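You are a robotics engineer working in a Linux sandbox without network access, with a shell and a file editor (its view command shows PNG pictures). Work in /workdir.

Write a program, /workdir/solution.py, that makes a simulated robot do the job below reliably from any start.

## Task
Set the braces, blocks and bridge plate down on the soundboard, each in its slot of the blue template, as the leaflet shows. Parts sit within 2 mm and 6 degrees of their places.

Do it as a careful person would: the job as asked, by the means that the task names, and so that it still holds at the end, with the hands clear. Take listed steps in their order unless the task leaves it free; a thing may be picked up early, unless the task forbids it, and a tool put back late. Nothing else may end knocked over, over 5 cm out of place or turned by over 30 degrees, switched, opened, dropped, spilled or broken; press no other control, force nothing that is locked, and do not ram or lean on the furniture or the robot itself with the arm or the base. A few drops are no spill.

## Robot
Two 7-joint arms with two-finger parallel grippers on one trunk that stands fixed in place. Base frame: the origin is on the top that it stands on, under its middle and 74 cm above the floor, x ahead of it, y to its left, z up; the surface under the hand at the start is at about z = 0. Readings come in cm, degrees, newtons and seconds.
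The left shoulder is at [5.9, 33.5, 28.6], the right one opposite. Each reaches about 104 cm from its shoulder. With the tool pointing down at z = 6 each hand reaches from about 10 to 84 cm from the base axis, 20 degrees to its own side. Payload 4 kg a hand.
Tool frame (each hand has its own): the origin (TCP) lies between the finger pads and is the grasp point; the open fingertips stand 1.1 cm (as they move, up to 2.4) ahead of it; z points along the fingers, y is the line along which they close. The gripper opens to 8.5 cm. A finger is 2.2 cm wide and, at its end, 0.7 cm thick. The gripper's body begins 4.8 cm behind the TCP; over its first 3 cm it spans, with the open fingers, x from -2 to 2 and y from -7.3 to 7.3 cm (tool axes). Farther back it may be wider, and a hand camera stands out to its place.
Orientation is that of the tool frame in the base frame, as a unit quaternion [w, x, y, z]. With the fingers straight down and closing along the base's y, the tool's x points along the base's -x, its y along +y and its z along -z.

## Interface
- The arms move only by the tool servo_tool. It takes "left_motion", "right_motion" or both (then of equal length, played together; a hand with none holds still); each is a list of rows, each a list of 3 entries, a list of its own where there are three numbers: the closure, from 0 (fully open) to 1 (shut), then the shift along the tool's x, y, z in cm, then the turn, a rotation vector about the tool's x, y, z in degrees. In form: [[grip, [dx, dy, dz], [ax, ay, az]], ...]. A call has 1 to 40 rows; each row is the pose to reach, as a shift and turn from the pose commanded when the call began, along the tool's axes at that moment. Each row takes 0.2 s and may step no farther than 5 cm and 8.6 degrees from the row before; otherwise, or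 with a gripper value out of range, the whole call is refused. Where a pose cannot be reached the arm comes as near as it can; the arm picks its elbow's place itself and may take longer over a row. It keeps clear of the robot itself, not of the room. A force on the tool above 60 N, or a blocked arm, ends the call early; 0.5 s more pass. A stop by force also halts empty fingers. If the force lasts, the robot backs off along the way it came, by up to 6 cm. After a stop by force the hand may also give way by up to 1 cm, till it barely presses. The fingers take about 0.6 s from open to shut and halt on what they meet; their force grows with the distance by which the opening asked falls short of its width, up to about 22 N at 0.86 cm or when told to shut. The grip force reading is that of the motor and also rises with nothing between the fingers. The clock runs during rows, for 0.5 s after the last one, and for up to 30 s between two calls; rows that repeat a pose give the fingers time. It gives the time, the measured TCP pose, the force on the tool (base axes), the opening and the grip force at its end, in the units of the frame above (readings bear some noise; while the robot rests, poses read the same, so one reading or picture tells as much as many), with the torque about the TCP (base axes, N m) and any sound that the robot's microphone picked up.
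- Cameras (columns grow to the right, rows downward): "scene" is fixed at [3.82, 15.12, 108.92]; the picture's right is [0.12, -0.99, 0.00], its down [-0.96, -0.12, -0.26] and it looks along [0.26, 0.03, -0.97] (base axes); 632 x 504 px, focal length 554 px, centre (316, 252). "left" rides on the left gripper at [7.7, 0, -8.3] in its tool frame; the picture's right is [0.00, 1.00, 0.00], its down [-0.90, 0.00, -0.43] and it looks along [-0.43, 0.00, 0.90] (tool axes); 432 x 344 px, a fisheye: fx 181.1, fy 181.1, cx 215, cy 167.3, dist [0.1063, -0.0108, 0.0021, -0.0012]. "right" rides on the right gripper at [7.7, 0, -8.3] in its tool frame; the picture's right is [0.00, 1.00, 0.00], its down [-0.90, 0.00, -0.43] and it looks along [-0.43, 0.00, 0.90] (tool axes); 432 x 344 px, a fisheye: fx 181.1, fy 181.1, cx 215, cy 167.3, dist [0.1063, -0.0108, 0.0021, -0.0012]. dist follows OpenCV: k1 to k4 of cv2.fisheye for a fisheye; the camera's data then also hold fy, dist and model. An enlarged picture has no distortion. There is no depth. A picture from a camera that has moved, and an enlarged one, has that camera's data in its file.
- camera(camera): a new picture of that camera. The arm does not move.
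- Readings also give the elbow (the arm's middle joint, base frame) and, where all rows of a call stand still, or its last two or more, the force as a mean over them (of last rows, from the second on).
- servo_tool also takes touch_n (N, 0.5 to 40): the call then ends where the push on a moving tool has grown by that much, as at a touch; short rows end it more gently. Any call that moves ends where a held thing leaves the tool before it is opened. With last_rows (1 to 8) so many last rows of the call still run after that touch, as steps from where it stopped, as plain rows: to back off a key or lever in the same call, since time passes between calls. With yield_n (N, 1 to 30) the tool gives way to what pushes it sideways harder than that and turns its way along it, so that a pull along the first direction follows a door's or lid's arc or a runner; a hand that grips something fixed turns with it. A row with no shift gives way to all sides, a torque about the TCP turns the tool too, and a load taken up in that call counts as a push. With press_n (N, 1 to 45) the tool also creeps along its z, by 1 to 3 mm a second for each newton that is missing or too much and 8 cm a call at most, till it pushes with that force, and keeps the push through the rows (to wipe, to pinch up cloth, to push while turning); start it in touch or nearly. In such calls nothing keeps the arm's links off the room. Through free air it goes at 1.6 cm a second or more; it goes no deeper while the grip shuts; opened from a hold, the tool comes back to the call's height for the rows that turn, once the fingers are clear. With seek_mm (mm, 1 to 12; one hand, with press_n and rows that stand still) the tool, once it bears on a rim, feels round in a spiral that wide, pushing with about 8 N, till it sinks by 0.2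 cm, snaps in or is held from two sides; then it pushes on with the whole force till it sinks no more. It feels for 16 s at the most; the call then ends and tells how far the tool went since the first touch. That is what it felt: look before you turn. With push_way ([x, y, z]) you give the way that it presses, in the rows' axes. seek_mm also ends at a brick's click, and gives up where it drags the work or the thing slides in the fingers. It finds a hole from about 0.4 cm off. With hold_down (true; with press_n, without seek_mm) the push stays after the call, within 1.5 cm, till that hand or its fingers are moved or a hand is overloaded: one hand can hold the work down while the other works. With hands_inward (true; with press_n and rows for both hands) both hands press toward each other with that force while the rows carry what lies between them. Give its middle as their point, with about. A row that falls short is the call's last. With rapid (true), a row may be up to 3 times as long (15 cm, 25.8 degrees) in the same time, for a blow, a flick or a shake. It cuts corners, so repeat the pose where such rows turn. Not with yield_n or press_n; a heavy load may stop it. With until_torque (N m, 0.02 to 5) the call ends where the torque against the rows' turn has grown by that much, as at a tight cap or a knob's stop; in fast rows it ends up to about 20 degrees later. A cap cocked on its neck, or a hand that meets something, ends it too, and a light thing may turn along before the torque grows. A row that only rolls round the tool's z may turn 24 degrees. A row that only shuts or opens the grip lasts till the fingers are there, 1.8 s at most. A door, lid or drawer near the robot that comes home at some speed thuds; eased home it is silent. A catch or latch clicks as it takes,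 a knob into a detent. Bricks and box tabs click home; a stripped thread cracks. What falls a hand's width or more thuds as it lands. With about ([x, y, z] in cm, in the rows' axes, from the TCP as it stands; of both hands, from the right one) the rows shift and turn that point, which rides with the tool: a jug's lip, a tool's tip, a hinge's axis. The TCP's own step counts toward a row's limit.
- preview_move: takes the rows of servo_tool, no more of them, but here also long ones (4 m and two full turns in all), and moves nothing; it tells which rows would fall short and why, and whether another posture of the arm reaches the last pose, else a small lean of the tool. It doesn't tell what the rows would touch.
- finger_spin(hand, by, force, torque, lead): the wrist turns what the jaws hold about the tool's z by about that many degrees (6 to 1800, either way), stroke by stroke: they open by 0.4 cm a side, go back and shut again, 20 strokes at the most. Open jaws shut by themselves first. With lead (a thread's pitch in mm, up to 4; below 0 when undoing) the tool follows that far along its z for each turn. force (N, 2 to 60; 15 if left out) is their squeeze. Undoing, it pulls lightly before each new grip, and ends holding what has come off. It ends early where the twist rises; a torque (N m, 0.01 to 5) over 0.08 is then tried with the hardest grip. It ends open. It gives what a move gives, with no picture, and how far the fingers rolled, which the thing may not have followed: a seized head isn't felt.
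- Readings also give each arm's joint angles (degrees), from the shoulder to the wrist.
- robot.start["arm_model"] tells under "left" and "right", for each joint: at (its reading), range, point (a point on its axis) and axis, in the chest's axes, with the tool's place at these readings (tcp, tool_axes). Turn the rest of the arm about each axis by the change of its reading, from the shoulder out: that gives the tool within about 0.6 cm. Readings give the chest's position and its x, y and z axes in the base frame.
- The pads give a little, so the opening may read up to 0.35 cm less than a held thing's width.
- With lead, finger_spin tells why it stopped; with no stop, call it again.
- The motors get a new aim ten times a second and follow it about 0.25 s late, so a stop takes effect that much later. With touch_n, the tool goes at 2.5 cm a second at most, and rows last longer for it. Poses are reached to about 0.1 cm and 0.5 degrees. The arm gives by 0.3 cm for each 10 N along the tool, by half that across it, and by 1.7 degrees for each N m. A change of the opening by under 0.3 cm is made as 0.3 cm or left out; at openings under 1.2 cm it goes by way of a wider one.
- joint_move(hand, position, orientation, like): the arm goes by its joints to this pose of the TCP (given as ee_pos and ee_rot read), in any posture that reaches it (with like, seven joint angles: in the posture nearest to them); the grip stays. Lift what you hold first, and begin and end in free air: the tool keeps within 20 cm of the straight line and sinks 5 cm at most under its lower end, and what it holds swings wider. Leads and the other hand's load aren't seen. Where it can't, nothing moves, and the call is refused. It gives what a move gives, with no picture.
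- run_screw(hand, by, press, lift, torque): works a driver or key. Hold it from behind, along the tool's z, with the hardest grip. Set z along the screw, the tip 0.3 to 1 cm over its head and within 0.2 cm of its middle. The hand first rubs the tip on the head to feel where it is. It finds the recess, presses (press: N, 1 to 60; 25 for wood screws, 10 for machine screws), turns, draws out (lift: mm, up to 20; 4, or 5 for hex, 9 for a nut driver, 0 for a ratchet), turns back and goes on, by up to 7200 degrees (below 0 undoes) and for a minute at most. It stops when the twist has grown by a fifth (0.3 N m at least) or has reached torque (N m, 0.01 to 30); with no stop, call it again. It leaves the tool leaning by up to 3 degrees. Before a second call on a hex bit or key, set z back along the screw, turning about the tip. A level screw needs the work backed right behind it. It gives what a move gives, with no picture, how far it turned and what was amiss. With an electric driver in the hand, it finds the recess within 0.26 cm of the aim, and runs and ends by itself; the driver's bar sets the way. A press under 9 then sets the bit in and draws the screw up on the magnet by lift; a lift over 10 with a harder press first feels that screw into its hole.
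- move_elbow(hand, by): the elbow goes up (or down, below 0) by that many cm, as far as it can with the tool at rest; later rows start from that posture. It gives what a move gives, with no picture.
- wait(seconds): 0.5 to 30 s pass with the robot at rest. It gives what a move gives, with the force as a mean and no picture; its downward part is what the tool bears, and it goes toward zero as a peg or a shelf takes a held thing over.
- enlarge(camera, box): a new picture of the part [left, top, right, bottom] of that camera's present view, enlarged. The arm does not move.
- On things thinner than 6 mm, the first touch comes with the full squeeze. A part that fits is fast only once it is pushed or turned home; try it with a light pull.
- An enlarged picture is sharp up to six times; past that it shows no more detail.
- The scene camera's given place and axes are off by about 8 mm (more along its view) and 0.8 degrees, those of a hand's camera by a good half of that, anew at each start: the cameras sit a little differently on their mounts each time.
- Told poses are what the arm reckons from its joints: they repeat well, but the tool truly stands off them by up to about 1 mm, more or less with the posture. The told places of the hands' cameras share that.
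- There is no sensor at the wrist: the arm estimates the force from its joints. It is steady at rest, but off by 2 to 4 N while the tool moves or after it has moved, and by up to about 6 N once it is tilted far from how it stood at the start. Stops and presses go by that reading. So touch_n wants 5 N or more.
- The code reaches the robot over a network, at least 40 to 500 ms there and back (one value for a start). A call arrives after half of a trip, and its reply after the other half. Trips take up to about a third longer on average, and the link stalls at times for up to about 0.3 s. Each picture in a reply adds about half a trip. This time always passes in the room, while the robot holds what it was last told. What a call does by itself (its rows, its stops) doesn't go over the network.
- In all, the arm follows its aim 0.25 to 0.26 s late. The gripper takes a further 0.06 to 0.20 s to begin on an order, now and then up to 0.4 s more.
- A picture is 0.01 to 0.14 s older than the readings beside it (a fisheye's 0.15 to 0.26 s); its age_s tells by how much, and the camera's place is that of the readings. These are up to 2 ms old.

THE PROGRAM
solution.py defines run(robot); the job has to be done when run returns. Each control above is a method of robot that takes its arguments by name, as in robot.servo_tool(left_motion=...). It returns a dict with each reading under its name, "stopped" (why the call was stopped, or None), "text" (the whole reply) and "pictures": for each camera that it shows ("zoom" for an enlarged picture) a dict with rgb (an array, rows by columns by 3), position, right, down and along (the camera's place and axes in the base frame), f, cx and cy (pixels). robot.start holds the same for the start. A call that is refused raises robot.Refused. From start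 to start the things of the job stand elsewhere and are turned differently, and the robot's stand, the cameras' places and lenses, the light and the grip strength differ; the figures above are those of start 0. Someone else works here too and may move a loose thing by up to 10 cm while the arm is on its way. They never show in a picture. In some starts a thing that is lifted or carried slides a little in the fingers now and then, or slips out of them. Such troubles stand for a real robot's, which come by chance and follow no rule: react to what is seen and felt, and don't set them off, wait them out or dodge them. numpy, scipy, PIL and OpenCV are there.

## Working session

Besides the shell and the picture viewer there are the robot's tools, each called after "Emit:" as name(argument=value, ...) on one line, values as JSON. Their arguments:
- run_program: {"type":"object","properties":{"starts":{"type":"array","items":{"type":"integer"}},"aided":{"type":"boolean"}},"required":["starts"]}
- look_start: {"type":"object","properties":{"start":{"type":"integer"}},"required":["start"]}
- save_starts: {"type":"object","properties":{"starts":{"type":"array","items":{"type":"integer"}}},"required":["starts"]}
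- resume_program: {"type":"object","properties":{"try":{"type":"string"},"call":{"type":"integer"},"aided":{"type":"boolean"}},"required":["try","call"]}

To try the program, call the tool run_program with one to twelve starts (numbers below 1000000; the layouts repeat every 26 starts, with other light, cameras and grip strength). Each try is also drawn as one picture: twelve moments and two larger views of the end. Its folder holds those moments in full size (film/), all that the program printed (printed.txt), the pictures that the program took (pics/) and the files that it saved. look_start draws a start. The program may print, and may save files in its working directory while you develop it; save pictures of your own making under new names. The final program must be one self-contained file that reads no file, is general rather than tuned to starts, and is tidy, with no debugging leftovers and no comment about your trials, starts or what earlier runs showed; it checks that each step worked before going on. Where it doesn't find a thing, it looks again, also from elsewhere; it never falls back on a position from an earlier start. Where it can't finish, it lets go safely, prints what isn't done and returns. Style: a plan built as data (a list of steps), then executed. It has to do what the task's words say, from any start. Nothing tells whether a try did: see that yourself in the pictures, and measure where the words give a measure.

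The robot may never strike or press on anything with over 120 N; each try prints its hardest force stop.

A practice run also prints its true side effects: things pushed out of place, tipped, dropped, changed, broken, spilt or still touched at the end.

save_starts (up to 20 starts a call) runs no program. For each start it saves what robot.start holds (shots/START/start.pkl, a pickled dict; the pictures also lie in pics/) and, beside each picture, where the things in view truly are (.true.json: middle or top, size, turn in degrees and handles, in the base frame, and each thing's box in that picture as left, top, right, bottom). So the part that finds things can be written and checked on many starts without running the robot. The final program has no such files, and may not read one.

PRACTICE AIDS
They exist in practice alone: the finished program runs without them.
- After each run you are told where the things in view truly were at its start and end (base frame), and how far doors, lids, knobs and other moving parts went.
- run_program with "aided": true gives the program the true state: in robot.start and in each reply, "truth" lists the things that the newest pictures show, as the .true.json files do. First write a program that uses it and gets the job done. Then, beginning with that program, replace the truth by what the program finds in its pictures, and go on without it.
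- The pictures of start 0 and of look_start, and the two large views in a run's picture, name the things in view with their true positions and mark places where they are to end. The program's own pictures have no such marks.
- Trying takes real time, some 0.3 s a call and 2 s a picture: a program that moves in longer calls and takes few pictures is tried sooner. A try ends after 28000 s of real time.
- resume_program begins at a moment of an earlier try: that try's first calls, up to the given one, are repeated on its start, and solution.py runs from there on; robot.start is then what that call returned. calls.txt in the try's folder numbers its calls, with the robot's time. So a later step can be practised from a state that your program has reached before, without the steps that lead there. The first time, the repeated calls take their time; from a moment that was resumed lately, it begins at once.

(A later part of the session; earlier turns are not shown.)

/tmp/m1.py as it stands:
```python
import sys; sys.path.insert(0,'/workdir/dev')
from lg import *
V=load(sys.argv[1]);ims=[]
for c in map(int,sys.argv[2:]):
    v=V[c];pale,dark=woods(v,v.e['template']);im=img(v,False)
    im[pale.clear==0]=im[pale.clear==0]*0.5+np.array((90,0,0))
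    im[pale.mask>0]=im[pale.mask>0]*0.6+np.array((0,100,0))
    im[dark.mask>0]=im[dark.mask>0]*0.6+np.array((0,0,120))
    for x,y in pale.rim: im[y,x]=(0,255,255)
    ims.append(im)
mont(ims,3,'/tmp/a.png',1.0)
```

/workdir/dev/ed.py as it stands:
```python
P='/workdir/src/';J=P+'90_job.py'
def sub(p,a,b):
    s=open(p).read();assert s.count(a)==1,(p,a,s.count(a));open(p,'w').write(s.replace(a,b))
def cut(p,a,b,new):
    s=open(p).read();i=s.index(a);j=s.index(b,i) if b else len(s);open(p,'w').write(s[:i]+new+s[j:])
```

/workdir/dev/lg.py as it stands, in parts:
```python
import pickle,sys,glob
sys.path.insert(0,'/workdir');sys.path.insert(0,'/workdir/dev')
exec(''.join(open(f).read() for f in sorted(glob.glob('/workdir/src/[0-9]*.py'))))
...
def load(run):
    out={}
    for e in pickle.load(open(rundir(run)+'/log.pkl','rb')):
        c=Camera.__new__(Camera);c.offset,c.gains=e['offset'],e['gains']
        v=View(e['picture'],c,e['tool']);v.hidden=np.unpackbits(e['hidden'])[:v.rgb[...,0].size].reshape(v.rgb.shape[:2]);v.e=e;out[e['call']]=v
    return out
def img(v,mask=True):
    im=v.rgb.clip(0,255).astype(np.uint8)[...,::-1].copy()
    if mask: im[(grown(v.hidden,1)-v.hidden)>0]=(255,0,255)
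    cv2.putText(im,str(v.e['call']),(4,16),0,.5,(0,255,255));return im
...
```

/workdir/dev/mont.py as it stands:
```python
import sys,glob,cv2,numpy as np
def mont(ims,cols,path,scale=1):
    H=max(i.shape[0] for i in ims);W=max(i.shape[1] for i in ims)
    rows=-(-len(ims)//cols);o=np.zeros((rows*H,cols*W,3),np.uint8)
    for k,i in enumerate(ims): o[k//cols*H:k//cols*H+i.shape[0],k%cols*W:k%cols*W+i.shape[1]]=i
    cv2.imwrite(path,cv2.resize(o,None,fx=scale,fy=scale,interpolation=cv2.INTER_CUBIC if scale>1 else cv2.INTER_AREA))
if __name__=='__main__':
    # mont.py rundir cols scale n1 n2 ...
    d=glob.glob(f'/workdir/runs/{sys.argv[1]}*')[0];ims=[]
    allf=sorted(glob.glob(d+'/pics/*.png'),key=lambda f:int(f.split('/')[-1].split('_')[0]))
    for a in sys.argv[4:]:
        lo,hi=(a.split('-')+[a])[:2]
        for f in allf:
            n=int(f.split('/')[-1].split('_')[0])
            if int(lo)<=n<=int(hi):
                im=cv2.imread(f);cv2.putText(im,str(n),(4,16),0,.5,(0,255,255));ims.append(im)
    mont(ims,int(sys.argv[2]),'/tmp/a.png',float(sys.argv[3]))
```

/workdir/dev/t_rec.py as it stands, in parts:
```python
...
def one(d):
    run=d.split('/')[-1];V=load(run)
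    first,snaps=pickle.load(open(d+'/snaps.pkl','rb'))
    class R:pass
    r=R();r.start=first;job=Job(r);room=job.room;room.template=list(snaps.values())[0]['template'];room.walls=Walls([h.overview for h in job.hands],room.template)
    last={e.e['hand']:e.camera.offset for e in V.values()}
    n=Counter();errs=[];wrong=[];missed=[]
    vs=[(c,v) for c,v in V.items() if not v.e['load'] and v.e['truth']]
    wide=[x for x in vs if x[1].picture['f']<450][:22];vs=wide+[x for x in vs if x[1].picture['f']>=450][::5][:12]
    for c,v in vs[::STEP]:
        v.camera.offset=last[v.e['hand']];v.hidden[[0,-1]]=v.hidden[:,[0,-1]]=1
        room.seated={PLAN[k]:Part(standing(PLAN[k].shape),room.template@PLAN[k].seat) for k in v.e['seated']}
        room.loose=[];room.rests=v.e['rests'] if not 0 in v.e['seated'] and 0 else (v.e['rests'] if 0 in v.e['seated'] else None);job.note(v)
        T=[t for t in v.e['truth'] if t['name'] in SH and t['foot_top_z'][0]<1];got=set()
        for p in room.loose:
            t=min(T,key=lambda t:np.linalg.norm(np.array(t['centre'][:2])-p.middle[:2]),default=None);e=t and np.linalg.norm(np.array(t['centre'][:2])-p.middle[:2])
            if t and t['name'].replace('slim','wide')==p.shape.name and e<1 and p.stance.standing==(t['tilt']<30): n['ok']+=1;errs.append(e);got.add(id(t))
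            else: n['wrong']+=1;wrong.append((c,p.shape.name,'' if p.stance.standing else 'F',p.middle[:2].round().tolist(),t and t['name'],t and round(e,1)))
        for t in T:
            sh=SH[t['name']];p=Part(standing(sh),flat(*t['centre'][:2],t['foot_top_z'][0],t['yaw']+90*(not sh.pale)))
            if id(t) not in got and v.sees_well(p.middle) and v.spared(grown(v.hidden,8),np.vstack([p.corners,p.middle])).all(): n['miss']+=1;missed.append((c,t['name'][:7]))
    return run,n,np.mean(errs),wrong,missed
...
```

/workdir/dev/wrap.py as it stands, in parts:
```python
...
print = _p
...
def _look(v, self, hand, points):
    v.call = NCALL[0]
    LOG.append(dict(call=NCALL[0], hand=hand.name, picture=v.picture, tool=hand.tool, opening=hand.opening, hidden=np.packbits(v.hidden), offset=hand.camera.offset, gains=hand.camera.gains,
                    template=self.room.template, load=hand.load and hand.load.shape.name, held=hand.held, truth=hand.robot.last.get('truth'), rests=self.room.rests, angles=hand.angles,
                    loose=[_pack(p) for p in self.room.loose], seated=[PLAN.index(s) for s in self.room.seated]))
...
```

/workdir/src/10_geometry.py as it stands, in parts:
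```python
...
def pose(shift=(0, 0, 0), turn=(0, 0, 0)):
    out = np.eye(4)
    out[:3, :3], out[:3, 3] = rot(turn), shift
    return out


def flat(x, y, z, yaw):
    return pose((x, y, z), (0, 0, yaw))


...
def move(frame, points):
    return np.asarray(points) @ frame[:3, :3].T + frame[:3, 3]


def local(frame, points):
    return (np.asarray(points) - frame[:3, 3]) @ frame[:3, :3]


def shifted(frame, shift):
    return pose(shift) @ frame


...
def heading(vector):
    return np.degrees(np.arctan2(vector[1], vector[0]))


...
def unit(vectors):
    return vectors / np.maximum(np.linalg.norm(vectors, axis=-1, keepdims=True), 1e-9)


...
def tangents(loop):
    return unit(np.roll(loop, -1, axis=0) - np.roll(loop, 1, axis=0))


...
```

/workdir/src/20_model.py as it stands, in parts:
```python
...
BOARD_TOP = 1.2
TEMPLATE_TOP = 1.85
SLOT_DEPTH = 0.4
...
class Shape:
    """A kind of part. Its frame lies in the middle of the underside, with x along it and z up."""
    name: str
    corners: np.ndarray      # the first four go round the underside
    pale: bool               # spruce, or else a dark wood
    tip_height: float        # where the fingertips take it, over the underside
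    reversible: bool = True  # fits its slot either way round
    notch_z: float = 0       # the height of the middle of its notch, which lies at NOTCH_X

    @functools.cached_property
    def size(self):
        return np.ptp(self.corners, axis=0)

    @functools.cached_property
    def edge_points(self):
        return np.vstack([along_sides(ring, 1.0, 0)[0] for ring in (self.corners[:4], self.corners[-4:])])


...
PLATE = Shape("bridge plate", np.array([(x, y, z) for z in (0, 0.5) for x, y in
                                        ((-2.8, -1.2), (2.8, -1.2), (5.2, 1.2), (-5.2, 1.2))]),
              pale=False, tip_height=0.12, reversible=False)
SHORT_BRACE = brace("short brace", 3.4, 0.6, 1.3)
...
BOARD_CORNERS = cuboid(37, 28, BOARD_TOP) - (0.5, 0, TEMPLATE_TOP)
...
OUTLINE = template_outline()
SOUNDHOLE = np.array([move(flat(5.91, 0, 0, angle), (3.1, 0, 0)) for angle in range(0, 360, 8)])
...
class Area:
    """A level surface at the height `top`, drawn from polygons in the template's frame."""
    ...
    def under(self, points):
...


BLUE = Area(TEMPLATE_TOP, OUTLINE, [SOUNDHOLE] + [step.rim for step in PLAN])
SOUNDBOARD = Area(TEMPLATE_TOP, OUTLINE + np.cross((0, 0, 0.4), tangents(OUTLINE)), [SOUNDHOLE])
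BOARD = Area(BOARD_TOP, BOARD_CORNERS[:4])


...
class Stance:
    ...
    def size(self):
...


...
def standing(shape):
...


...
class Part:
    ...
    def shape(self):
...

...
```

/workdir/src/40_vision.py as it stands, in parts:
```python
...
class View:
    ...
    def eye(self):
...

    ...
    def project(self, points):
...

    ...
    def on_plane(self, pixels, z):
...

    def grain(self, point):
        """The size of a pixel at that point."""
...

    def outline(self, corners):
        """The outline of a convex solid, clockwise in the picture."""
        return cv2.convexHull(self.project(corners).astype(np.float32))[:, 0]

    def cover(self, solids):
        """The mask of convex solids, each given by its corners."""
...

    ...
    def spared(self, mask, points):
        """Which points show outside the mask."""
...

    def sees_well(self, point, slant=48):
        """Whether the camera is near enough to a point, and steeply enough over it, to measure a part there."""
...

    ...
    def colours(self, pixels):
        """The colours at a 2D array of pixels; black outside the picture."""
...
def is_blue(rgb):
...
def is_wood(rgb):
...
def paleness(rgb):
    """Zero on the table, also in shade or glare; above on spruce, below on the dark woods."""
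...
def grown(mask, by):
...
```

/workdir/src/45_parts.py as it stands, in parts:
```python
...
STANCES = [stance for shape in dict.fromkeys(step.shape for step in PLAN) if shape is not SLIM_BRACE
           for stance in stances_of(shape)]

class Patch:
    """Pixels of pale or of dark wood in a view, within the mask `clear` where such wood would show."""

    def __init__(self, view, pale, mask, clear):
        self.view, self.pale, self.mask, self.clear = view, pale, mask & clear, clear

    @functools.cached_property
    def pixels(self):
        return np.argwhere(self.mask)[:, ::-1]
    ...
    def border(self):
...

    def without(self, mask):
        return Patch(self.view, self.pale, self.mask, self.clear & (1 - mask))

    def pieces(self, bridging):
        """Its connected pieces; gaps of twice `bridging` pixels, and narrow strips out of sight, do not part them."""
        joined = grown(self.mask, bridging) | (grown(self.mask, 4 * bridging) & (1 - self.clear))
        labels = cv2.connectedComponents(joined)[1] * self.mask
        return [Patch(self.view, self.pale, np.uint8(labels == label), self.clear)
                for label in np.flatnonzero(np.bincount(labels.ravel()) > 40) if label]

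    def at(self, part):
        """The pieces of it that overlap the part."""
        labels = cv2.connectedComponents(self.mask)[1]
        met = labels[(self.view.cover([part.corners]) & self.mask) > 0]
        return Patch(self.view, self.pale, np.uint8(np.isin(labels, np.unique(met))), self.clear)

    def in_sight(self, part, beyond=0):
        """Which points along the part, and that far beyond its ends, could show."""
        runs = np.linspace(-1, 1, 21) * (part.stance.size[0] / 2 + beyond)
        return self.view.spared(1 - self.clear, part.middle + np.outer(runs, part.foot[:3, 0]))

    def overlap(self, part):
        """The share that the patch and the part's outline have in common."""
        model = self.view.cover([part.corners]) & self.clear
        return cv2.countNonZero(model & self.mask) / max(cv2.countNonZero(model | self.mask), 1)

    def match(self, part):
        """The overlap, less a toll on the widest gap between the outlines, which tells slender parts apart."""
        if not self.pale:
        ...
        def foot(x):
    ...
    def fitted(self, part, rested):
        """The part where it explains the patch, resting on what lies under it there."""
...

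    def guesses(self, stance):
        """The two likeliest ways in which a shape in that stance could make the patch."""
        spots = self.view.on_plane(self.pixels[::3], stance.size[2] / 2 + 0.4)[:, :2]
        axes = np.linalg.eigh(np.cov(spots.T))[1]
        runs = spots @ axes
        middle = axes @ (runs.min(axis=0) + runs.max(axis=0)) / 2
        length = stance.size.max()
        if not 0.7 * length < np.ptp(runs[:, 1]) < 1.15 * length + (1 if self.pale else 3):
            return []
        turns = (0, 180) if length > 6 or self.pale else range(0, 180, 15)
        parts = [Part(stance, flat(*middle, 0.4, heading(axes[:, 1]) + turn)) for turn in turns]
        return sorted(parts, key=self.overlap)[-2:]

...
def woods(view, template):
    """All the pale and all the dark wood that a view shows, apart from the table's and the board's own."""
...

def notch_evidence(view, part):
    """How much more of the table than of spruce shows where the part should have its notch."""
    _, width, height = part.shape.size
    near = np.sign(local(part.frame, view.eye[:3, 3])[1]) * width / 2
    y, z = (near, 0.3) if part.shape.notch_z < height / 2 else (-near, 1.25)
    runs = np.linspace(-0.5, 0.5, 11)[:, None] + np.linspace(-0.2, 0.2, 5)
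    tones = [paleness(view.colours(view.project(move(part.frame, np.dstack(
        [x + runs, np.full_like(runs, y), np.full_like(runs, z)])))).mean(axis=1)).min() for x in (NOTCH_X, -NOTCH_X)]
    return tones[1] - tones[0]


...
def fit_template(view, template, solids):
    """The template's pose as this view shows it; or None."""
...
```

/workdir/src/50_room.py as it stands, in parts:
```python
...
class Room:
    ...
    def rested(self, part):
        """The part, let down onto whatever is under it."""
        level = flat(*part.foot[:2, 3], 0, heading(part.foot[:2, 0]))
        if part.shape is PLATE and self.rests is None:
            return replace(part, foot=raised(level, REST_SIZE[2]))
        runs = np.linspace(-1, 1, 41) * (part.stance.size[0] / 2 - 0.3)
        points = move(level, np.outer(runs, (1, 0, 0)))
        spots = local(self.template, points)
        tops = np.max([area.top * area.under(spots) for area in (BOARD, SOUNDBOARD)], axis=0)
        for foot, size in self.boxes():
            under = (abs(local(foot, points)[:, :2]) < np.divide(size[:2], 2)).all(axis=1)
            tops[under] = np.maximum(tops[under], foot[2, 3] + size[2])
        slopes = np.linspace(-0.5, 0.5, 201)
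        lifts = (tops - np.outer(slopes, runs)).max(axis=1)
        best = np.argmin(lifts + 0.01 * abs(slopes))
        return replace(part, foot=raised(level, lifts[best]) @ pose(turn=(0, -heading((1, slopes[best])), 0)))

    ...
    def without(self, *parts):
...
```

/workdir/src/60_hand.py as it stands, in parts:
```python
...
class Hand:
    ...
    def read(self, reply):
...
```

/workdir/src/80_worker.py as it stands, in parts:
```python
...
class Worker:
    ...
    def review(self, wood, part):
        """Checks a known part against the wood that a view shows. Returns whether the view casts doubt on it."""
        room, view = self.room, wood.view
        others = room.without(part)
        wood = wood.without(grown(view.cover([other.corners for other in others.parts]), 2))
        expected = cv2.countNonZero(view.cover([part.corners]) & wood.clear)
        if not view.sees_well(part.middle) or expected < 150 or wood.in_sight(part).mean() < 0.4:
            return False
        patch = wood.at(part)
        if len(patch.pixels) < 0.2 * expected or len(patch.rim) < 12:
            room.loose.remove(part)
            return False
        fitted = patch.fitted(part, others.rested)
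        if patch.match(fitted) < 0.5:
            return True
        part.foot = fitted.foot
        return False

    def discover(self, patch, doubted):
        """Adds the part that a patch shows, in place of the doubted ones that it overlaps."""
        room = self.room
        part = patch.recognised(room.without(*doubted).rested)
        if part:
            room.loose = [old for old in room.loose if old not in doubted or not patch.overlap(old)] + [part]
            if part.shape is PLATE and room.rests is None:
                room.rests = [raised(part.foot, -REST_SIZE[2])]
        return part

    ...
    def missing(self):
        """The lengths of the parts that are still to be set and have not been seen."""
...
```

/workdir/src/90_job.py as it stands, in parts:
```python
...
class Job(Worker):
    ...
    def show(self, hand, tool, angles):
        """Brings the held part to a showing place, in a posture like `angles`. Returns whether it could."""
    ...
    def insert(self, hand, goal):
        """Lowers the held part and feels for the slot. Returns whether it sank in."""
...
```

View /tmp/a.png

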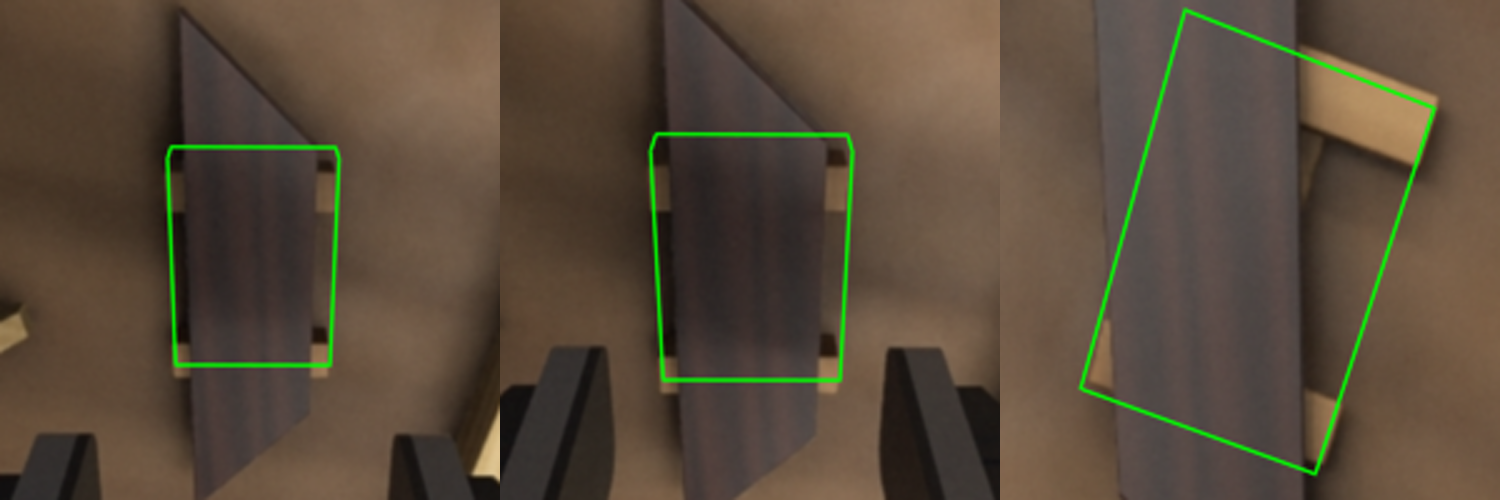

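```bash
cd /workdir; python3 - <<'E'
import sys; sys.path.insert(0,'dev')
from lg import *
V=load('031_start18')
print([c for c in V if 335<c<400])
print([(x['centre'],round(x['yaw']),x.get('tilt')) for x in V[[c for c in V if c>336][0]].e['truth'] if x['name']=='short brace'])
E
timeout 100 python3 /tmp/m1.py 031_start18 $(python3 -c "
import sys; sys.path.insert(0,'dev')
from lg import *
V=load('031_start18')
print(*[c for c in V if c>343][:6])")
```

```text
[338, 341, 347, 350, 352, 355, 358, 362, 364, 367, 369, 372, 375, 378, 382, 384, 387, 390, 393, 396]
[([39.9, -19.3, 2.1], -90, 0), ([44.4, -6.5, 2.1], -45, 0), ([31.5, -19.2, 2.1], 90, 0), ([60.4, 30.1, 0.3], -97, 90), ([41.6, -9.2, 2.1], -45, 0), ([33.5, -9.3, 2.2], -72, 90)]
```

View /tmp/a.png

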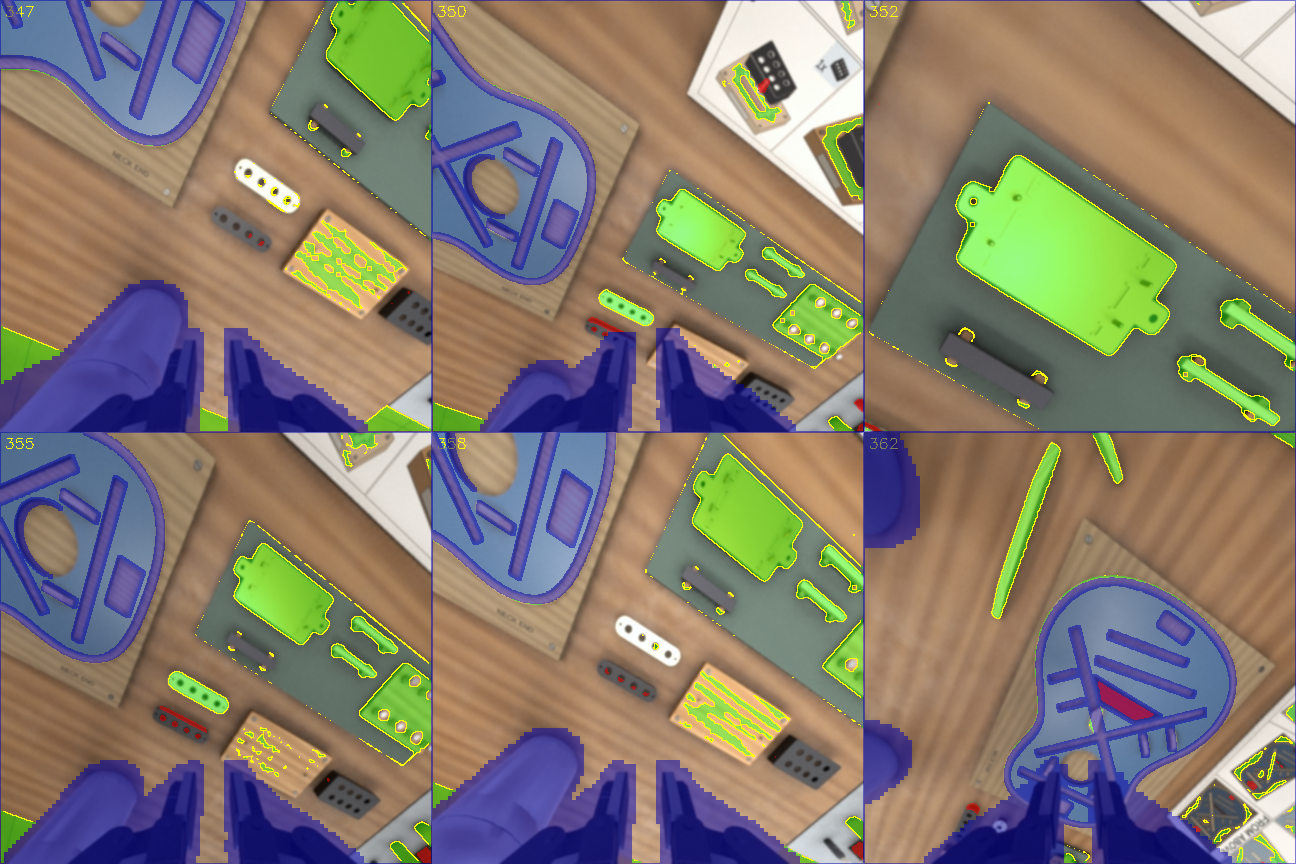

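```bash
cd /workdir; python3 - <<'E'
import glob,re
for f in sorted(glob.glob('runs/0[123]*/printed.txt')):
    L=open(f).read().split('\n')
    for i,l in enumerate(L):
        if 'slipped out' in l or ('near [' in l and 'seated?' in L[i+1]):
            ctx=[x for x in L[max(0,i-5):i] if x.strip()]
            if any('BENCH' in x for x in ctx): continue
            tk=[x for x in L[:i] if '] take' in x]
            near=[x for x in ctx+[l] if 'near' in x]
            st=[x for x in ctx if 'STOP' in x]
            nxt=[x for x in L[i:i+40] if 'discovered' in x]
            c=lambda x:int(x[1:].split()[0]) if x[0]=='[' else -1
            print(f[5:-12],c(l),'take@',c(tk[-1]) if tk else '',re.sub(r'\s+',' ',tk[-1].split('take')[1][:42]) if tk else '','|',near[-1].split('near')[1] if near else '','|','jm' if st and 'joint' in st[-1] else 'sv' if st else '-', '|',re.sub(r'\s+',' ',nxt[0].split('discovered')[1][-42:]) if nxt else '')
E
```

```text
015_start3 -1 take@ 133  bridge plate [40.56 32.84 0.8 ] -1.9 lef |  | jm | 
015_start3 -1 take@ 338  short brace [56.86 32.27 0. ] 149.9 lef |  | sv | 
015_start3 -1 take@ 470  short brace [50.69 7.7 0. ] 148.1 lef |  | sv | 
017_start15 671 take@ 655  tail block [46.8 19.83 0. ] 83.3 left  |  [46.72 19.96 11.7 ] | sv |  tail block [46.84 19.98 0. ] 82.4 0.69
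017_start7 172 take@ 154  short brace [51.24 16.11 0. ] 171.3 lef |  [43.97 -5.57  9.94] | jm | short brace [44.7 -4.16 1.85] 108.0 0.97
017_start7 330 take@ 314  short brace [22.38 36.88 0. ] 132.5 rig |  [22.42 36.86  8.39] | sv | short brace [22.56 37. 0. ] 130.6 0.78
017_start7 573 take@ 503  slim cross brace [17. -9. 0.] 90.0 left  |  [18.27 -9.81 10.08] | jm | cross brace [18.91 -9.85 0. ] 101.3 0.95
024_start3 84 take@ 68  slim cross brace [39.63 23.23 0. ] -0.1 |  [40.67 20.66 10.13] | jm | 
025_start15 558 take@ 543  short brace [11.19 15.93 0. ] 79.9 left |  [29.48 -7.99 10.39] | jm | ace FALLEN1 [19.15 -4.38 0. ] -68.1 0.86
026_start10 488 take@ 472  transverse bar [43.73 20.76 0. ] 170.9  |  [43.71 20.71 10.02] | sv | bar FALLEN1 [43.51 19.65 0. ] -10.5 0.89
026_start16 100 take@ 85  short brace [18.47 3.46 0. ] -146.0 le |  [ 40.95 -19.31  10.17] | jm |  FALLEN1 [ 34.94 -18.35 1.2 ] 106.0 0.93
031_start17 94 take@ 76  bridge plate [39.73 41.75 0.8 ] 18.2 lef |  [36.41  8.45  9.47] | jm | tail block [34.3 10.19 1.85] -175.1 0.68
031_start17 679 take@ 661 r cost 3.0 w 3.4 |  [34.98 21.01  4.21] | sv | short brace [34.99 21.18 0. ] 178.5 0.76
```

```bash
cd /workdir; cat > /tmp/t_pl.py <<'E'
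import sys; sys.path.insert(0,'/workdir/dev')
from lg import *
import glob
rows=[]
for d in sorted(glob.glob('/workdir/runs/0[23]*/log.pkl')):
    run=d.split('/')[3]
    if run<'024': continue
    V=load(run)
    for c,v in V.items():
        t=[t for t in v.e['truth'] or [] if t['name']=='bridge plate']
        if not t or v.e['load'] or 0 in v.e['seated'] or c<32: continue
        t=t[0];z=t['foot_top_z'][0]
        p=Part(standing(PLATE),flat(*t['centre'][:2],z,t['yaw']+90))
        if not v.sees_well(p.middle): continue
        dark=woods(v,v.e['template'])[1]
        if dark.in_sight(p).mean()<0.5: continue
        pa=dark.at(p)
        if len(pa.rim)<12: continue
        ms=[]
        for h in (z-0.8,z-0.4,z,z+0.4,z+0.8):
            f=pa.fitted(p,lambda q:replace(q,foot=flat(*q.foot[:2,3],h,heading(q.foot[:2,0]))))
            ms.append(pa.overlap(f))
        print(run[4:],c,'z%.1f'%z,'d%.0f'%np.linalg.norm(v.eye[:3,3]-p.middle),'g%.3f'%v.grain(p.middle),'s%.1f'%dark.in_sight(p,0.5).mean(),np.array(ms),np.argmax(ms)-2)
E
timeout 500 python3 /tmp/t_pl.py > /tmp/pl.txt; wc -l /tmp/pl.txt; awk '{d=substr($4,2)+0; k=(d<19?"near":d<25?"mid":"far"); print k,$3,$NF}' /tmp/pl.txt | sort | uniq -c; awk 'NR%7==0' /tmp/pl.txt
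```

```text
198 /tmp/pl.txt
      1 far z0.0 -1
      2 far z0.0 -2
     23 far z0.8 -1
     59 far z0.8 -2
      7 far z0.8 0
     29 far z1.9 -2
      1 mid z0.0 -1
      1 mid z0.0 -2
      2 mid z0.0 0
      5 mid z0.8 -1
     12 mid z0.8 0
      2 near z0.0 0
      8 near z0.8 -1
     44 near z0.8 0
      1 near z1.9 -1
      1 near z1.9 -2
start15 73 z0.8 d29 g0.110 s1.0 [0.92 0.92 0.9  0.89 0.88] -2
start15 181 z0.8 d16 g0.057 s1.0 [0.91 0.94 0.96 0.92 0.88] 0
start7 32 z0.8 d15 g0.058 s1.0 [0.93 0.96 0.95 0.9  0.86] -1
start9 67 z0.8 d17 g0.061 s1.0 [0.93 0.96 0.95 0.91 0.87] -1
start15 97 z0.8 d40 g0.159 s0.8 [0.92 0.92 0.91 0.92 0.9 ] -1
start15 373 z0.8 d37 g0.150 s1.0 [0.9  0.89 0.86 0.84 0.83] -2
start2 49 z0.8 d31 g0.134 s1.0 [0.92 0.91 0.89 0.88 0.86] -2
start3 44 z0.8 d29 g0.109 s1.0 [0.91 0.92 0.91 0.88 0.87] -1
start7 43 z0.8 d18 g0.045 s1.0 [0.91 0.94 0.95 0.92 0.89] 0
start10 72 z0.8 d15 g0.040 s1.0 [0.86 0.9  0.92 0.9  0.87] 0
start12 41 z0.8 d19 g0.045 s1.0 [0.89 0.93 0.94 0.91 0.89] 0
start14 51 z0.8 d32 g0.130 s1.0 [0.79 0.78 0.75 0.73 0.71] -2
start16 53 z0.8 d16 g0.043 s1.0 [0.92 0.95 0.97 0.94 0.89] 0
start17 97 z1.9 d29 g0.105 s1.0 [0.76 0.74 0.73 0.71 0.69] -2
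start17 114 z1.9 d31 g0.110 s1.0 [0.81 0.79 0.77 0.75 0.74] -2
start17 132 z1.9 d30 g0.048 s1.0 [0.66 0.66 0.64 0.62 0.6 ] -2
start17 162 z1.9 d30 g0.120 s1.0 [0.56 0.54 0.55 0.51 0.5 ] -2
start17 206 z1.9 d35 g0.089 s1.0 [0.86 0.85 0.82 0.8  0.78] -2
start18 42 z0.8 d19 g0.048 s1.0 [0.9  0.93 0.93 0.91 0.88] 0
start18 99 z0.0 d19 g0.045 s1.0 [0.93 0.96 0.96 0.94 0.91] 0
start19 61 z0.8 d18 g0.047 s1.0 [0.89 0.93 0.95 0.93 0.89] 0
start19 106 z0.8 d18 g0.053 s1.0 [0.92 0.95 0.97 0.95 0.92] 0
start19 139 z0.8 d30 g0.049 s1.0 [0.71 0.72 0.72 0.7  0.68] -1
start19 171 z0.8 d15 g0.038 s0.9 [0.73 0.74 0.75 0.72 0.68] 0
start19 210 z0.8 d30 g0.120 s1.0 [0.91 0.9  0.89 0.88 0.86] -2
start19 241 z0.8 d19 g0.047 s1.0 [0.92 0.95 0.97 0.95 0.91] 0
start19 269 z0.8 d30 g0.050 s1.0 [0.74 0.75 0.75 0.73 0.72] -1
start20 53 z0.8 d32 g0.117 s1.0 [0.89 0.87 0.87 0.85 0.83] -2
```

```bash
cd /workdir; cat > /tmp/m2.py <<'E'
import sys; sys.path.insert(0,'/workdir/dev')
from lg import *
ims=[]
for run,c in (('031_start17',97),('031_start17',132),('031_start17',162),('031_start19',171),('026_start14',51),('031_start19',269)):
    v=load(run)[c];pale,dark=woods(v,v.e['template']);im=img(v,False)
    t=[t for t in v.e['truth'] if t['name']=='bridge plate'][0]
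    p=Part(standing(PLATE),flat(*t['centre'][:2],t['foot_top_z'][0],t['yaw']+90))
    m=cv2.erode(v.cover([p.corners]),None,iterations=2)>0
    px=v.rgb[m];print(run,c,'R/B pct',np.percentile(px[:,0]/px[:,2],[2,20,50,90]),'G/R',np.percentile(px[:,1]/px[:,0],[2,50,98]),'tone',np.percentile(paleness(px),[2,50,98])*100,'lum',px.mean().round(), 'blue tone',np.percentile(paleness(v.rgb[is_blue(v.rgb)]),[2,50,98])*100 if is_blue(v.rgb).sum()>99 else '')
    im[dark.border>0]=(0,0,255)
    x,y=v.project(p.middle).astype(int);r=int(7/v.grain(p.middle))
    im=cv2.copyMakeBorder(im,r,r,r,r,0)[y:y+2*r,x:x+2*r]
    ims.append(cv2.resize(im,(300,300)))
mont(ims,6,'/tmp/a.png',0.85)
E
timeout 200 python3 /tmp/m2.py
```

```text
031_start17 97 R/B pct [1.09 1.15 1.17 1.21] G/R [0.86 0.89 0.92] tone [-5.37 -4.02 -2.52] lum 88.0 blue tone [-3.9  -3.11 -1.31]
031_start17 132 R/B pct [0.99 1.14 1.19 1.26] G/R [0.83 0.88 0.97] tone [-6.74 -4.38 -2.4 ] lum 88.0 blue tone [-4.13 -3.17 -1.35]
031_start17 162 R/B pct [1.07 1.1  1.14 1.18] G/R [0.83 0.87 0.92] tone [-8.65 -6.81 -4.7 ] lum 61.0 blue tone [-7.4  -5.48 -0.31]
031_start19 171 R/B pct [1.12 1.15 1.21 1.35] G/R [0.76 0.87 0.92] tone [-7.93 -4.45 -1.18] lum 67.0 blue tone 
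026_start14 51 R/B pct [1.1  1.12 1.14 1.17] G/R [0.86 0.9  0.93] tone [-5.51 -4.24 -2.92] lum 76.0 blue tone [-5.19 -3.32  0.53]
031_start19 269 R/B pct [1.12 1.15 1.19 1.25] G/R [0.82 0.88 0.92] tone [-6.65 -4.51 -2.47] lum 84.0 blue tone 
```

View /tmp/a.png

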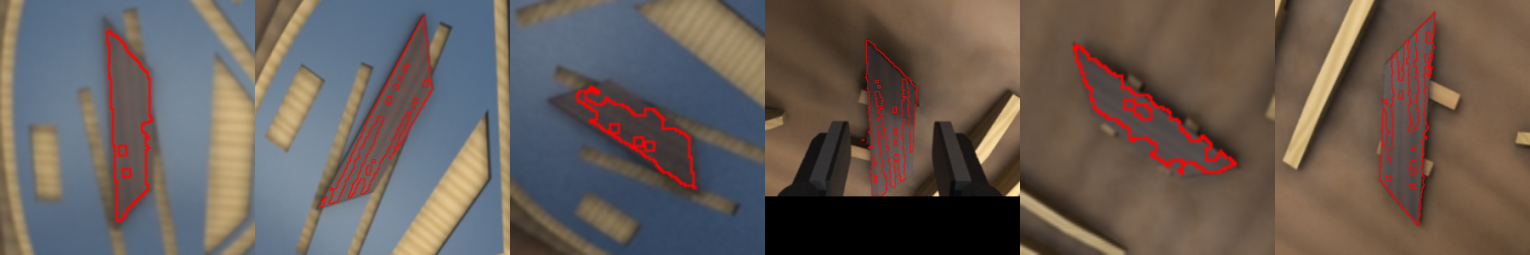

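```bash
cd /workdir; rm -rf /tmp/src_bak6; cp -r src /tmp/src_bak6; cat > /tmp/m3.py <<'E'
import sys; sys.path.insert(0,'/workdir/dev')
from lg import *
for run in ('031_start17','031_start18','026_start12'):
  V=load(run);R=[]
  for c,v in V.items():
    if c<32 or v.e['load']: continue
    T=fit_template(v,v.e['template'],[])
    if T is None or v.grain(T[:3,3])>0.07: continue
    n=np.cross((0,0,1),tangents(OUTLINE));offs=np.arange(-0.2,1.2,0.05)
    P=move(T,OUTLINE[:,None]+n[:,None]*offs[:,None]-(0,0,0.4))
    ok=v.spared(v.hidden,P).all(1)
    way=unit(v.eye[:3,3]-P[:,4]);facing=(way*(n@T[:3,:3].T)).sum(1)
    ok&=(abs(facing)<0.08)
    if ok.sum(): R.append(paleness(v.colours(v.project(P[ok]))))
  R=np.vstack(R);print(run,len(R),(np.median(R,0)*1000).round().astype(int))
print(offs)
E
timeout 300 python3 /tmp/m3.py; cat dev/t_rec.py
```

```text
031_start17 1781 [-44 -43 -39 -28  -2  27  47  57  61  63  64  64  64  64  63  63  61  57  53  47  35  29  26  24  24  24  24  24]
031_start18 327 [-40 -39 -36 -25  -3  23  45  55  58  59  59  59  58  59  59  59  58  54  48  40  28  22  19  19  19  20  20  20]
026_start12 179 [-32 -30 -27 -12  16  48  63  67  68  69  70  70  70  70  70  70  69  64  58  45  33  31  31  32  31  31  32  32]
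[-0.2  -0.15 -0.1  -0.05 -0.    0.05  0.1   0.15  0.2   0.25  0.3   0.35  0.4   0.45  0.5   0.55  0.6   0.65  0.7   0.75  0.8   0.85  0.9   0.95  1.    1.05  1.1   1.15]
# usage: t_rec.py [patchfile] -- discovery from scratch in logged views
exec(open('/workdir/dev/lg.py').read().split("if __name__")[0])
import os,multiprocessing as mp
cv2.setNumThreads(1)
if len(sys.argv)>1 and sys.argv[1].endswith('.py'): exec(open(sys.argv[1]).read())
RUNS=os.environ.get('RUNS','016 017 025').split();STEP=int(os.environ.get('STEP',1))
def one(d):
    run=d.split('/')[-1];V=load(run)
    first,snaps=pickle.load(open(d+'/snaps.pkl','rb'))
    class R:pass
    r=R();r.start=first;job=Job(r);room=job.room;room.template=list(snaps.values())[0]['template'];room.walls=Walls([h.overview for h in job.hands],room.template)
    last={e.e['hand']:e.camera.offset for e in V.values()}
    n=Counter();errs=[];wrong=[];missed=[]
    vs=[(c,v) for c,v in V.items() if not v.e['load'] and v.e['truth']]
    wide=[x for x in vs if x[1].picture['f']<450][:22];vs=wide+[x for x in vs if x[1].picture['f']>=450][::5][:12]
    for c,v in vs[::STEP]:
        v.camera.offset=last[v.e['hand']];v.hidden[[0,-1]]=v.hidden[:,[0,-1]]=1
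        room.seated={PLAN[k]:Part(standing(PLAN[k].shape),room.template@PLAN[k].seat) for k in v.e['seated']}
        room.loose=[];room.rests=v.e['rests'] if not 0 in v.e['seated'] and 0 else (v.e['rests'] if 0 in v.e['seated'] else None);job.note(v)
        T=[t for t in v.e['truth'] if t['name'] in SH and t['foot_top_z'][0]<1];got=set()
        for p in room.loose:
            t=min(T,key=lambda t:np.linalg.norm(np.array(t['centre'][:2])-p.middle[:2]),default=None);e=t and np.linalg.norm(np.array(t['centre'][:2])-p.middle[:2])
            if t and t['name'].replace('slim','wide')==p.shape.name and e<1 and p.stance.standing==(t['tilt']<30): n['ok']+=1;errs.append(e);got.add(id(t))
            else: n['wrong']+=1;wrong.append((c,p.shape.name,'' if p.stance.standing else 'F',p.middle[:2].round().tolist(),t and t['name'],t and round(e,1)))
        for t in T:
            sh=SH[t['name']];p=Part(standing(sh),flat(*t['centre'][:2],t['foot_top_z'][0],t['yaw']+90*(not sh.pale)))
            if id(t) not in got and v.sees_well(p.middle) and v.spared(grown(v.hidden,8),np.vstack([p.corners,p.middle])).all(): n['miss']+=1;missed.append((c,t['name'][:7]))
    return run,n,np.mean(errs),wrong,missed
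ds=[d for r in RUNS for d in sorted(glob.glob(f'/workdir/runs/{r}*')) if os.path.exists(d+'/log.pkl')]
tot=Counter()
for run,n,e,w,m in mp.Pool(2).map(one,ds,1):
    tot+=n
    if os.environ.get('V'): print(run,dict(n),'%.2f'%e,w,m if os.environ['V']=='2' else '')
print(dict(tot))
```

```bash
cd /workdir; cat > /tmp/e1.py <<'E'
import glob
exec(open('/workdir/dev/ed.py').read())
F=lambda n:glob.glob(f'/workdir/src/{n}_*')[0]
sub(F(20),'''SOUNDBOARD = Area(TEMPLATE_TOP, OUTLINE + np.cross((0, 0, 0.4), tangents(OUTLINE)), [SOUNDHOLE])
BOARD = Area(BOARD_TOP, BOARD_CORNERS[:4])
''','''TEMPLATE = Area(TEMPLATE_TOP, OUTLINE, [SOUNDHOLE])
SOUNDBOARD = Area(TEMPLATE_TOP - SLOT_DEPTH, OUTLINE + np.cross((0, 0, 0.8), tangents(OUTLINE)), [SOUNDHOLE])
BOARD = Area(BOARD_TOP, BOARD_CORNERS[:4])
LAYERS = (BOARD, SOUNDBOARD, TEMPLATE)
''')
sub(F(50),"for area in (BOARD, SOUNDBOARD)], axis=0)","for area in LAYERS], axis=0)")
sub(F(50),"                for area in (BOARD, SOUNDBOARD)]","                for area in LAYERS]")
sub(F(40),'''    def outline(self, corners):
''','''    def span(self, length):
        """How many pixels that length takes up on the table, in the middle of an enlarged picture."""
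        return length / self.grain(self.on_plane(np.divide(self.rgb.shape[1::-1], 2), 1))

    def outline(self, corners):
''')
cut(F(45),'class Patch:','    @functools.cached_property\n    def pixels','''NUDGES = np.array(list(itertools.product(np.linspace(-1.4, 1.4, 15), np.linspace(-1.4, 1.4, 15), [0])))


@dataclass(eq=False)
class Patch:
    """Pixels of pale or of dark wood in a view."""
    view: View
    pale: bool
    mask: np.ndarray
    free: np.ndarray   # where nothing is in front
    clear: np.ndarray  # where, besides, such wood stands out from its ground

    def __post_init__(self):
        self.mask = self.mask & self.clear

''')
cut(F(45),'    def without(self, mask):','    def overlap(self, part):','''    def without(self, mask):
        return replace(self, free=self.free & (1 - mask), clear=self.clear & (1 - mask))

    def pieces(self, bridging):
        """Its connected pieces; gaps of twice `bridging` pixels, and narrow strips out of sight, do not part them."""
        across = int(np.clip(self.view.span(0.3), 4, 12)) * bridging
        joined = grown(self.mask, bridging) | (grown(self.mask, across) & (1 - self.clear))
        labels = cv2.connectedComponents(joined)[1] * self.mask
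        return [replace(self, mask=np.uint8(labels == label))
                for label in np.flatnonzero(np.bincount(labels.ravel()) > 20) if label]

    def at(self, part):
        """The pieces of it that overlap the part."""
        labels = cv2.connectedComponents(self.mask)[1]
        met = labels[(self.view.cover([part.corners]) & self.mask) > 0]
        return replace(self, mask=np.uint8(np.isin(labels, np.unique(met))))

    def shown(self, part):
        """The share of the part's outline that could show."""
        area = cv2.contourArea(self.view.outline(part.corners))
        return cv2.countNonZero(self.view.cover([part.corners]) & self.clear) / max(area, 1)

    def takes_in(self, part):
        """Whether both ends of the part are in sight, and a little more."""
        reach = part.foot[:3, 0] * (part.stance.size[0] / 2 + 0.7 * self.pale)
        return self.view.spared(1 - self.free, part.middle + (reach, -reach)).all()

''')
cut(F(45),'    def guesses(self, stance):','def notch_evidence','''    def nestled(self, part):
        """The part, nudged to where it covers most of the patch and least of what shows bare."""
        model = np.argwhere(self.view.cover([part.corners]))[:, ::-1]
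        if not len(model):
            return part
        shifts = self.view.project(part.middle + NUDGES) - self.view.project(part.middle)
        pixels = np.float32(model[::len(model) // 100 + 1] + shifts[:, None])
        wood, clear = (cv2.remap(mask, pixels, None, cv2.INTER_NEAREST).mean(axis=1) for mask in (self.mask, self.clear))
        return replace(part, foot=shifted(part.foot, NUDGES[np.argmax(3 * wood - 2 * clear)]))

    def guesses(self, stance, rested):
        """The likeliest ways in which a shape in that stance could make the patch."""
        length, spots = stance.size.max(), self.view.on_plane(self.pixels[::3], stance.size[2] / 2)
        ground = rested(Part(standing(SHORT_BRACE), pose(spots.mean(axis=0)))).foot[2, 3]
        spots = self.view.on_plane(self.pixels[::3], ground + stance.size[2] / 2)[:, :2]
        axes = np.linalg.eigh(np.cov(spots.T))[1]
        runs = spots @ axes
        middle = axes @ (runs.min(axis=0) + runs.max(axis=0)) / 2
        partial = length < 6 and len(self.rim) < 0.85 * self.border.sum()
        if not (0.4 if partial else 0.7) * length < np.ptp(runs[:, 1]) < 1.15 * length + (1 if self.pale else 3):
            return []
        turns = range(0, 360 if self.pale else 180, 15) if partial or length < 6 and not self.pale else (0, 180)
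        parts = [Part(stance, flat(*middle, ground, heading(axes[:, 1]) + turn)) for turn in turns]
        return sorted(map(self.nestled, parts) if partial else parts, key=self.overlap)[-2 - partial:]

    def recognised(self, rested, missing):
        """The part that explains the patch; or None. Those of the `missing` lengths need not show as fully."""
        def merit(part):
            sought = part.shape.size[0] in missing
            if not self.takes_in(part) or self.shown(part) < (0.35 if sought and part.foot[2, 3] > 1 else 0.6):
                return 0
            return self.match(part) - 0.05 * (not part.stance.standing) - 0.04 * (not sought)

        if len(self.rim) < max(12, 0 if self.pale else 0.85 * self.border.sum()):
            return None
        parts = [self.fitted(guess, rested) for stance in STANCES if stance.shape.pale == self.pale
                 for guess in self.guesses(stance, rested)]
        best = max(parts, key=merit, default=None)
        if best is None or merit(best) < 0.68:
            return None
        plausible = best.stance.standing or best.foot[2, 3] > 1 or self.view.sees_well(best.middle, slant=28)
        return best if plausible else None


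def woods(view, template):
    """All the pale and all the dark wood that a view shows, apart from the table's and the board's own."""
    free, pixels = 1 - view.hidden, np.dstack(np.meshgrid(*map(np.arange, view.rgb.shape[1::-1])))
    low, floor, top = (local(template, view.on_plane(pixels, layer.top)) for layer in LAYERS)
    blue = BLUE.under(top) | BLUE.under(floor)
    spruce = grown(np.uint8((SOUNDBOARD.under(floor) | SOUNDBOARD.under(low)) & ~blue), 2)
    board = grown(view.cover([move(template, BOARD_CORNERS)]), 2) > 0
    tone = cv2.GaussianBlur(paleness(view.rgb), (0, 0), 0.5)
    plain = is_wood(view.rgb) & (free > spruce)
    table_tone, board_tone = (np.median(np.r_[tone[zone & plain & (abs(tone - usual) < 0.025)], [usual] * 3000])
                              for zone, usual in ((~board, 0), (board, 0.032)))
    limit = np.where(blue, 0.01, np.where(board, board_tone + 0.019, table_tone + 0.027))
    red, _, bluish = np.moveaxis(view.rgb, -1, 0)
    glow = tone * (view.rgb.mean(axis=-1) + 10)
    halo = glow < 0.22 * grown(glow, 2)  # of bright spruce, blurred into the shade beside it
    pale = tidied((tone > limit) & (red > 1.1 * bluish + 1) & ~halo, 1)
    dark = tidied((tone < table_tone - 0.028) & (red > 1.02 * bluish), int(np.clip(view.span(0.2), 1, 8)))
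    return Patch(view, True, pale, free, free & (1 - spruce)), Patch(view, False, dark, free, free)


def tidied(mask, closing):
    """The mask without specks, and with gaps of twice `closing` pixels filled."""
    return cv2.morphologyEx(cv2.medianBlur(np.uint8(mask), 3), cv2.MORPH_CLOSE, None, iterations=closing)


''')
sub(F(80),"wood.in_sight(part).mean() < 0.4","wood.shown(part) < 0.4")
sub(F(80),"patch.recognised(room.without(*doubted).rested)","patch.recognised(room.without(*doubted).rested, [*self.missing(), *(old.shape.size[0] for old in doubted)])")
E
timeout 200 env RUNS="016 017 025 026" python3 dev/t_rec.py; python3 /tmp/e1.py; time timeout 400 env RUNS="016 017 025 026" python3 dev/t_rec.py
```

```text
{'ok': 1290, 'miss': 46, 'wrong': 7}
{'ok': 1280, 'miss': 52, 'wrong': 10}
real	1m24.409s
user	2m42.927s
sys	0m1.303s
```

```bash
cd /workdir; V=2 timeout 400 env RUNS="016 017 025 026" python3 dev/t_rec.py | cut -c1-330
```

```text
016_start0 {'ok': 97, 'miss': 6} 0.10 [] [(53, 'short b'), (53, 'neck bl'), (56, 'slim cr'), (59, 'slim cr'), (59, 'short b'), (62, 'short b')]
016_start3 {'ok': 85, 'wrong': 1, 'miss': 5} 0.14 [(67, 'short brace', 'F', [56.0, 37.0], 'short brace', np.float64(0.2))] [(67, 'short b'), (67, 'short b'), (67, 'short b'), (71, 'long to'), (500, 'short t')]
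016_start4 {'ok': 50, 'miss': 1} 0.15 [] [(421, 'short t')]
017_start15 {'ok': 78, 'miss': 5, 'wrong': 1} 0.15 [(40, 'short brace', '', [7.0, 8.0], 'long tone bar', np.float64(4.8))] [(25, 'tail bl'), (59, 'tail bl'), (59, 'bridge '), (62, 'bridge '), (74, 'short b')]
017_start2 {'ok': 84, 'miss': 1} 0.17 [] [(29, 'neck bl')]
017_start6 {'ok': 53, 'miss': 2} 0.12 [] [(8, 'transve'), (23, 'long to')]
017_start7 {'ok': 48, 'miss': 2, 'wrong': 2} 0.10 [(175, 'short brace', '', [45.0, -4.0], 'transverse bar', np.float64(23.5)), (178, 'short brace', '', [45.0, -4.0], 'transverse bar', np.float64(23.2))] [(23, 'transve'), (38, 'slim cr')]
017_start8 {'ok': 75, 'miss': 4} 0.09 [] [(7, 'neck bl'), (28, 'neck bl'), (46, 'slim cr'), (64, 'short b')]
017_start9 {'ok': 56, 'miss': 1} 0.13 [] [(350, 'neck bl')]
025_start15 {'ok': 79, 'miss': 4} 0.13 [] [(25, 'tail bl'), (53, 'tail bl'), (62, 'bridge '), (69, 'short b')]
025_start2 {'ok': 80, 'miss': 2} 0.16 [] [(29, 'neck bl'), (49, 'neck bl')]
025_start3 {'ok': 78, 'miss': 1} 0.17 [] [(264, 'short b')]
025_start7 {'ok': 43} 0.10 [] []
026_start10 {'ok': 72, 'miss': 1} 0.14 [] [(35, 'transve')]
026_start11 {'ok': 50, 'miss': 3} 0.11 [] [(35, 'short b'), (38, 'slim cr'), (43, 'short t')]
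026_start12 {'ok': 49} 0.13 [] []
026_start13 {'ok': 83, 'wrong': 1} 0.10 [(17, 'short tone bar', '', [42.0, -43.0], 'short brace', np.float64(55.6))] []
026_start14 {'ok': 60, 'miss': 13} 0.11 [] [(7, 'neck bl'), (13, 'short b'), (25, 'short b'), (28, 'neck bl'), (35, 'short t'), (38, 'neck bl'), (38, 'tail bl'), (43, 'neck bl'), (43, 'tail bl'), (48, 'tail bl'), (51, 'bridge '), (336, 'transve'), (336, 'neck bl')]
026_start16 {'ok': 60, 'wrong': 5, 'miss': 1} 0.15 [(104, 'short brace', 'F', [35.0, -18.0], 'short brace', np.float64(28.2)), (108, 'short brace', 'F', [35.0, -18.0], 'short brace', np.float64(28.0)), (111, 'short brace', 'F', [35.0, -18.0], 'short brace', np.float64(28.1)), (207, 'short brace', 'F', [35.0, -18.0], 'short brace
{'ok': 1280, 'miss': 52, 'wrong': 10}
```

```bash
cd /workdir; cat > /tmp/m4.py <<'E'
import sys; sys.path.insert(0,'/workdir/dev')
from lg import *
ims=[];C={}
for a in sys.argv[1:]:
    run,c,name=a.split(':');c=int(c)
    V=C.setdefault(run,None) or load(run);C[run]=V;v=V[c];last={e.e['hand']:e.camera.offset for e in V.values()};v.camera.offset=last[v.e['hand']]
    pale,dark=woods(v,list(V.values())[-1].e['template']);im=img(v,False)
    if ',' in name: mid=np.array(eval(name)+(1,))
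    else: mid=np.array([t for t in v.e['truth'] if t['name'].startswith(name)][0]['centre'])
    x,y=v.project(mid).astype(int);r=int(7/v.grain(mid));k=300/(2*r)
    cut=lambda a,i:cv2.resize(cv2.copyMakeBorder(a,r,r,r,r,0)[y:y+2*r,x:x+2*r],(300,300),interpolation=i)
    im=cut(im,1)
    for m,col in ((1-pale.clear,(255,0,0)),(dark.mask,(0,0,255)),(pale.mask,(0,255,0))):
        m=cut(m,0);im[(grown(m,1)-m)>0]=col
    cv2.putText(im,a[4:],(3,12),0,.4,(0,255,255));ims.append(im)
mont(ims,5,'/tmp/a.png',1)
E
timeout 200 python3 /tmp/m4.py 026_start14:{28:neck,38:neck,38:tail,43:tail,51:bridge} 017_start15:{25:tail,59:bridge} 017_start15:40:7,8 026_start13:17:42,-43 017_start8:28:neck
```

```text
(no output)
```

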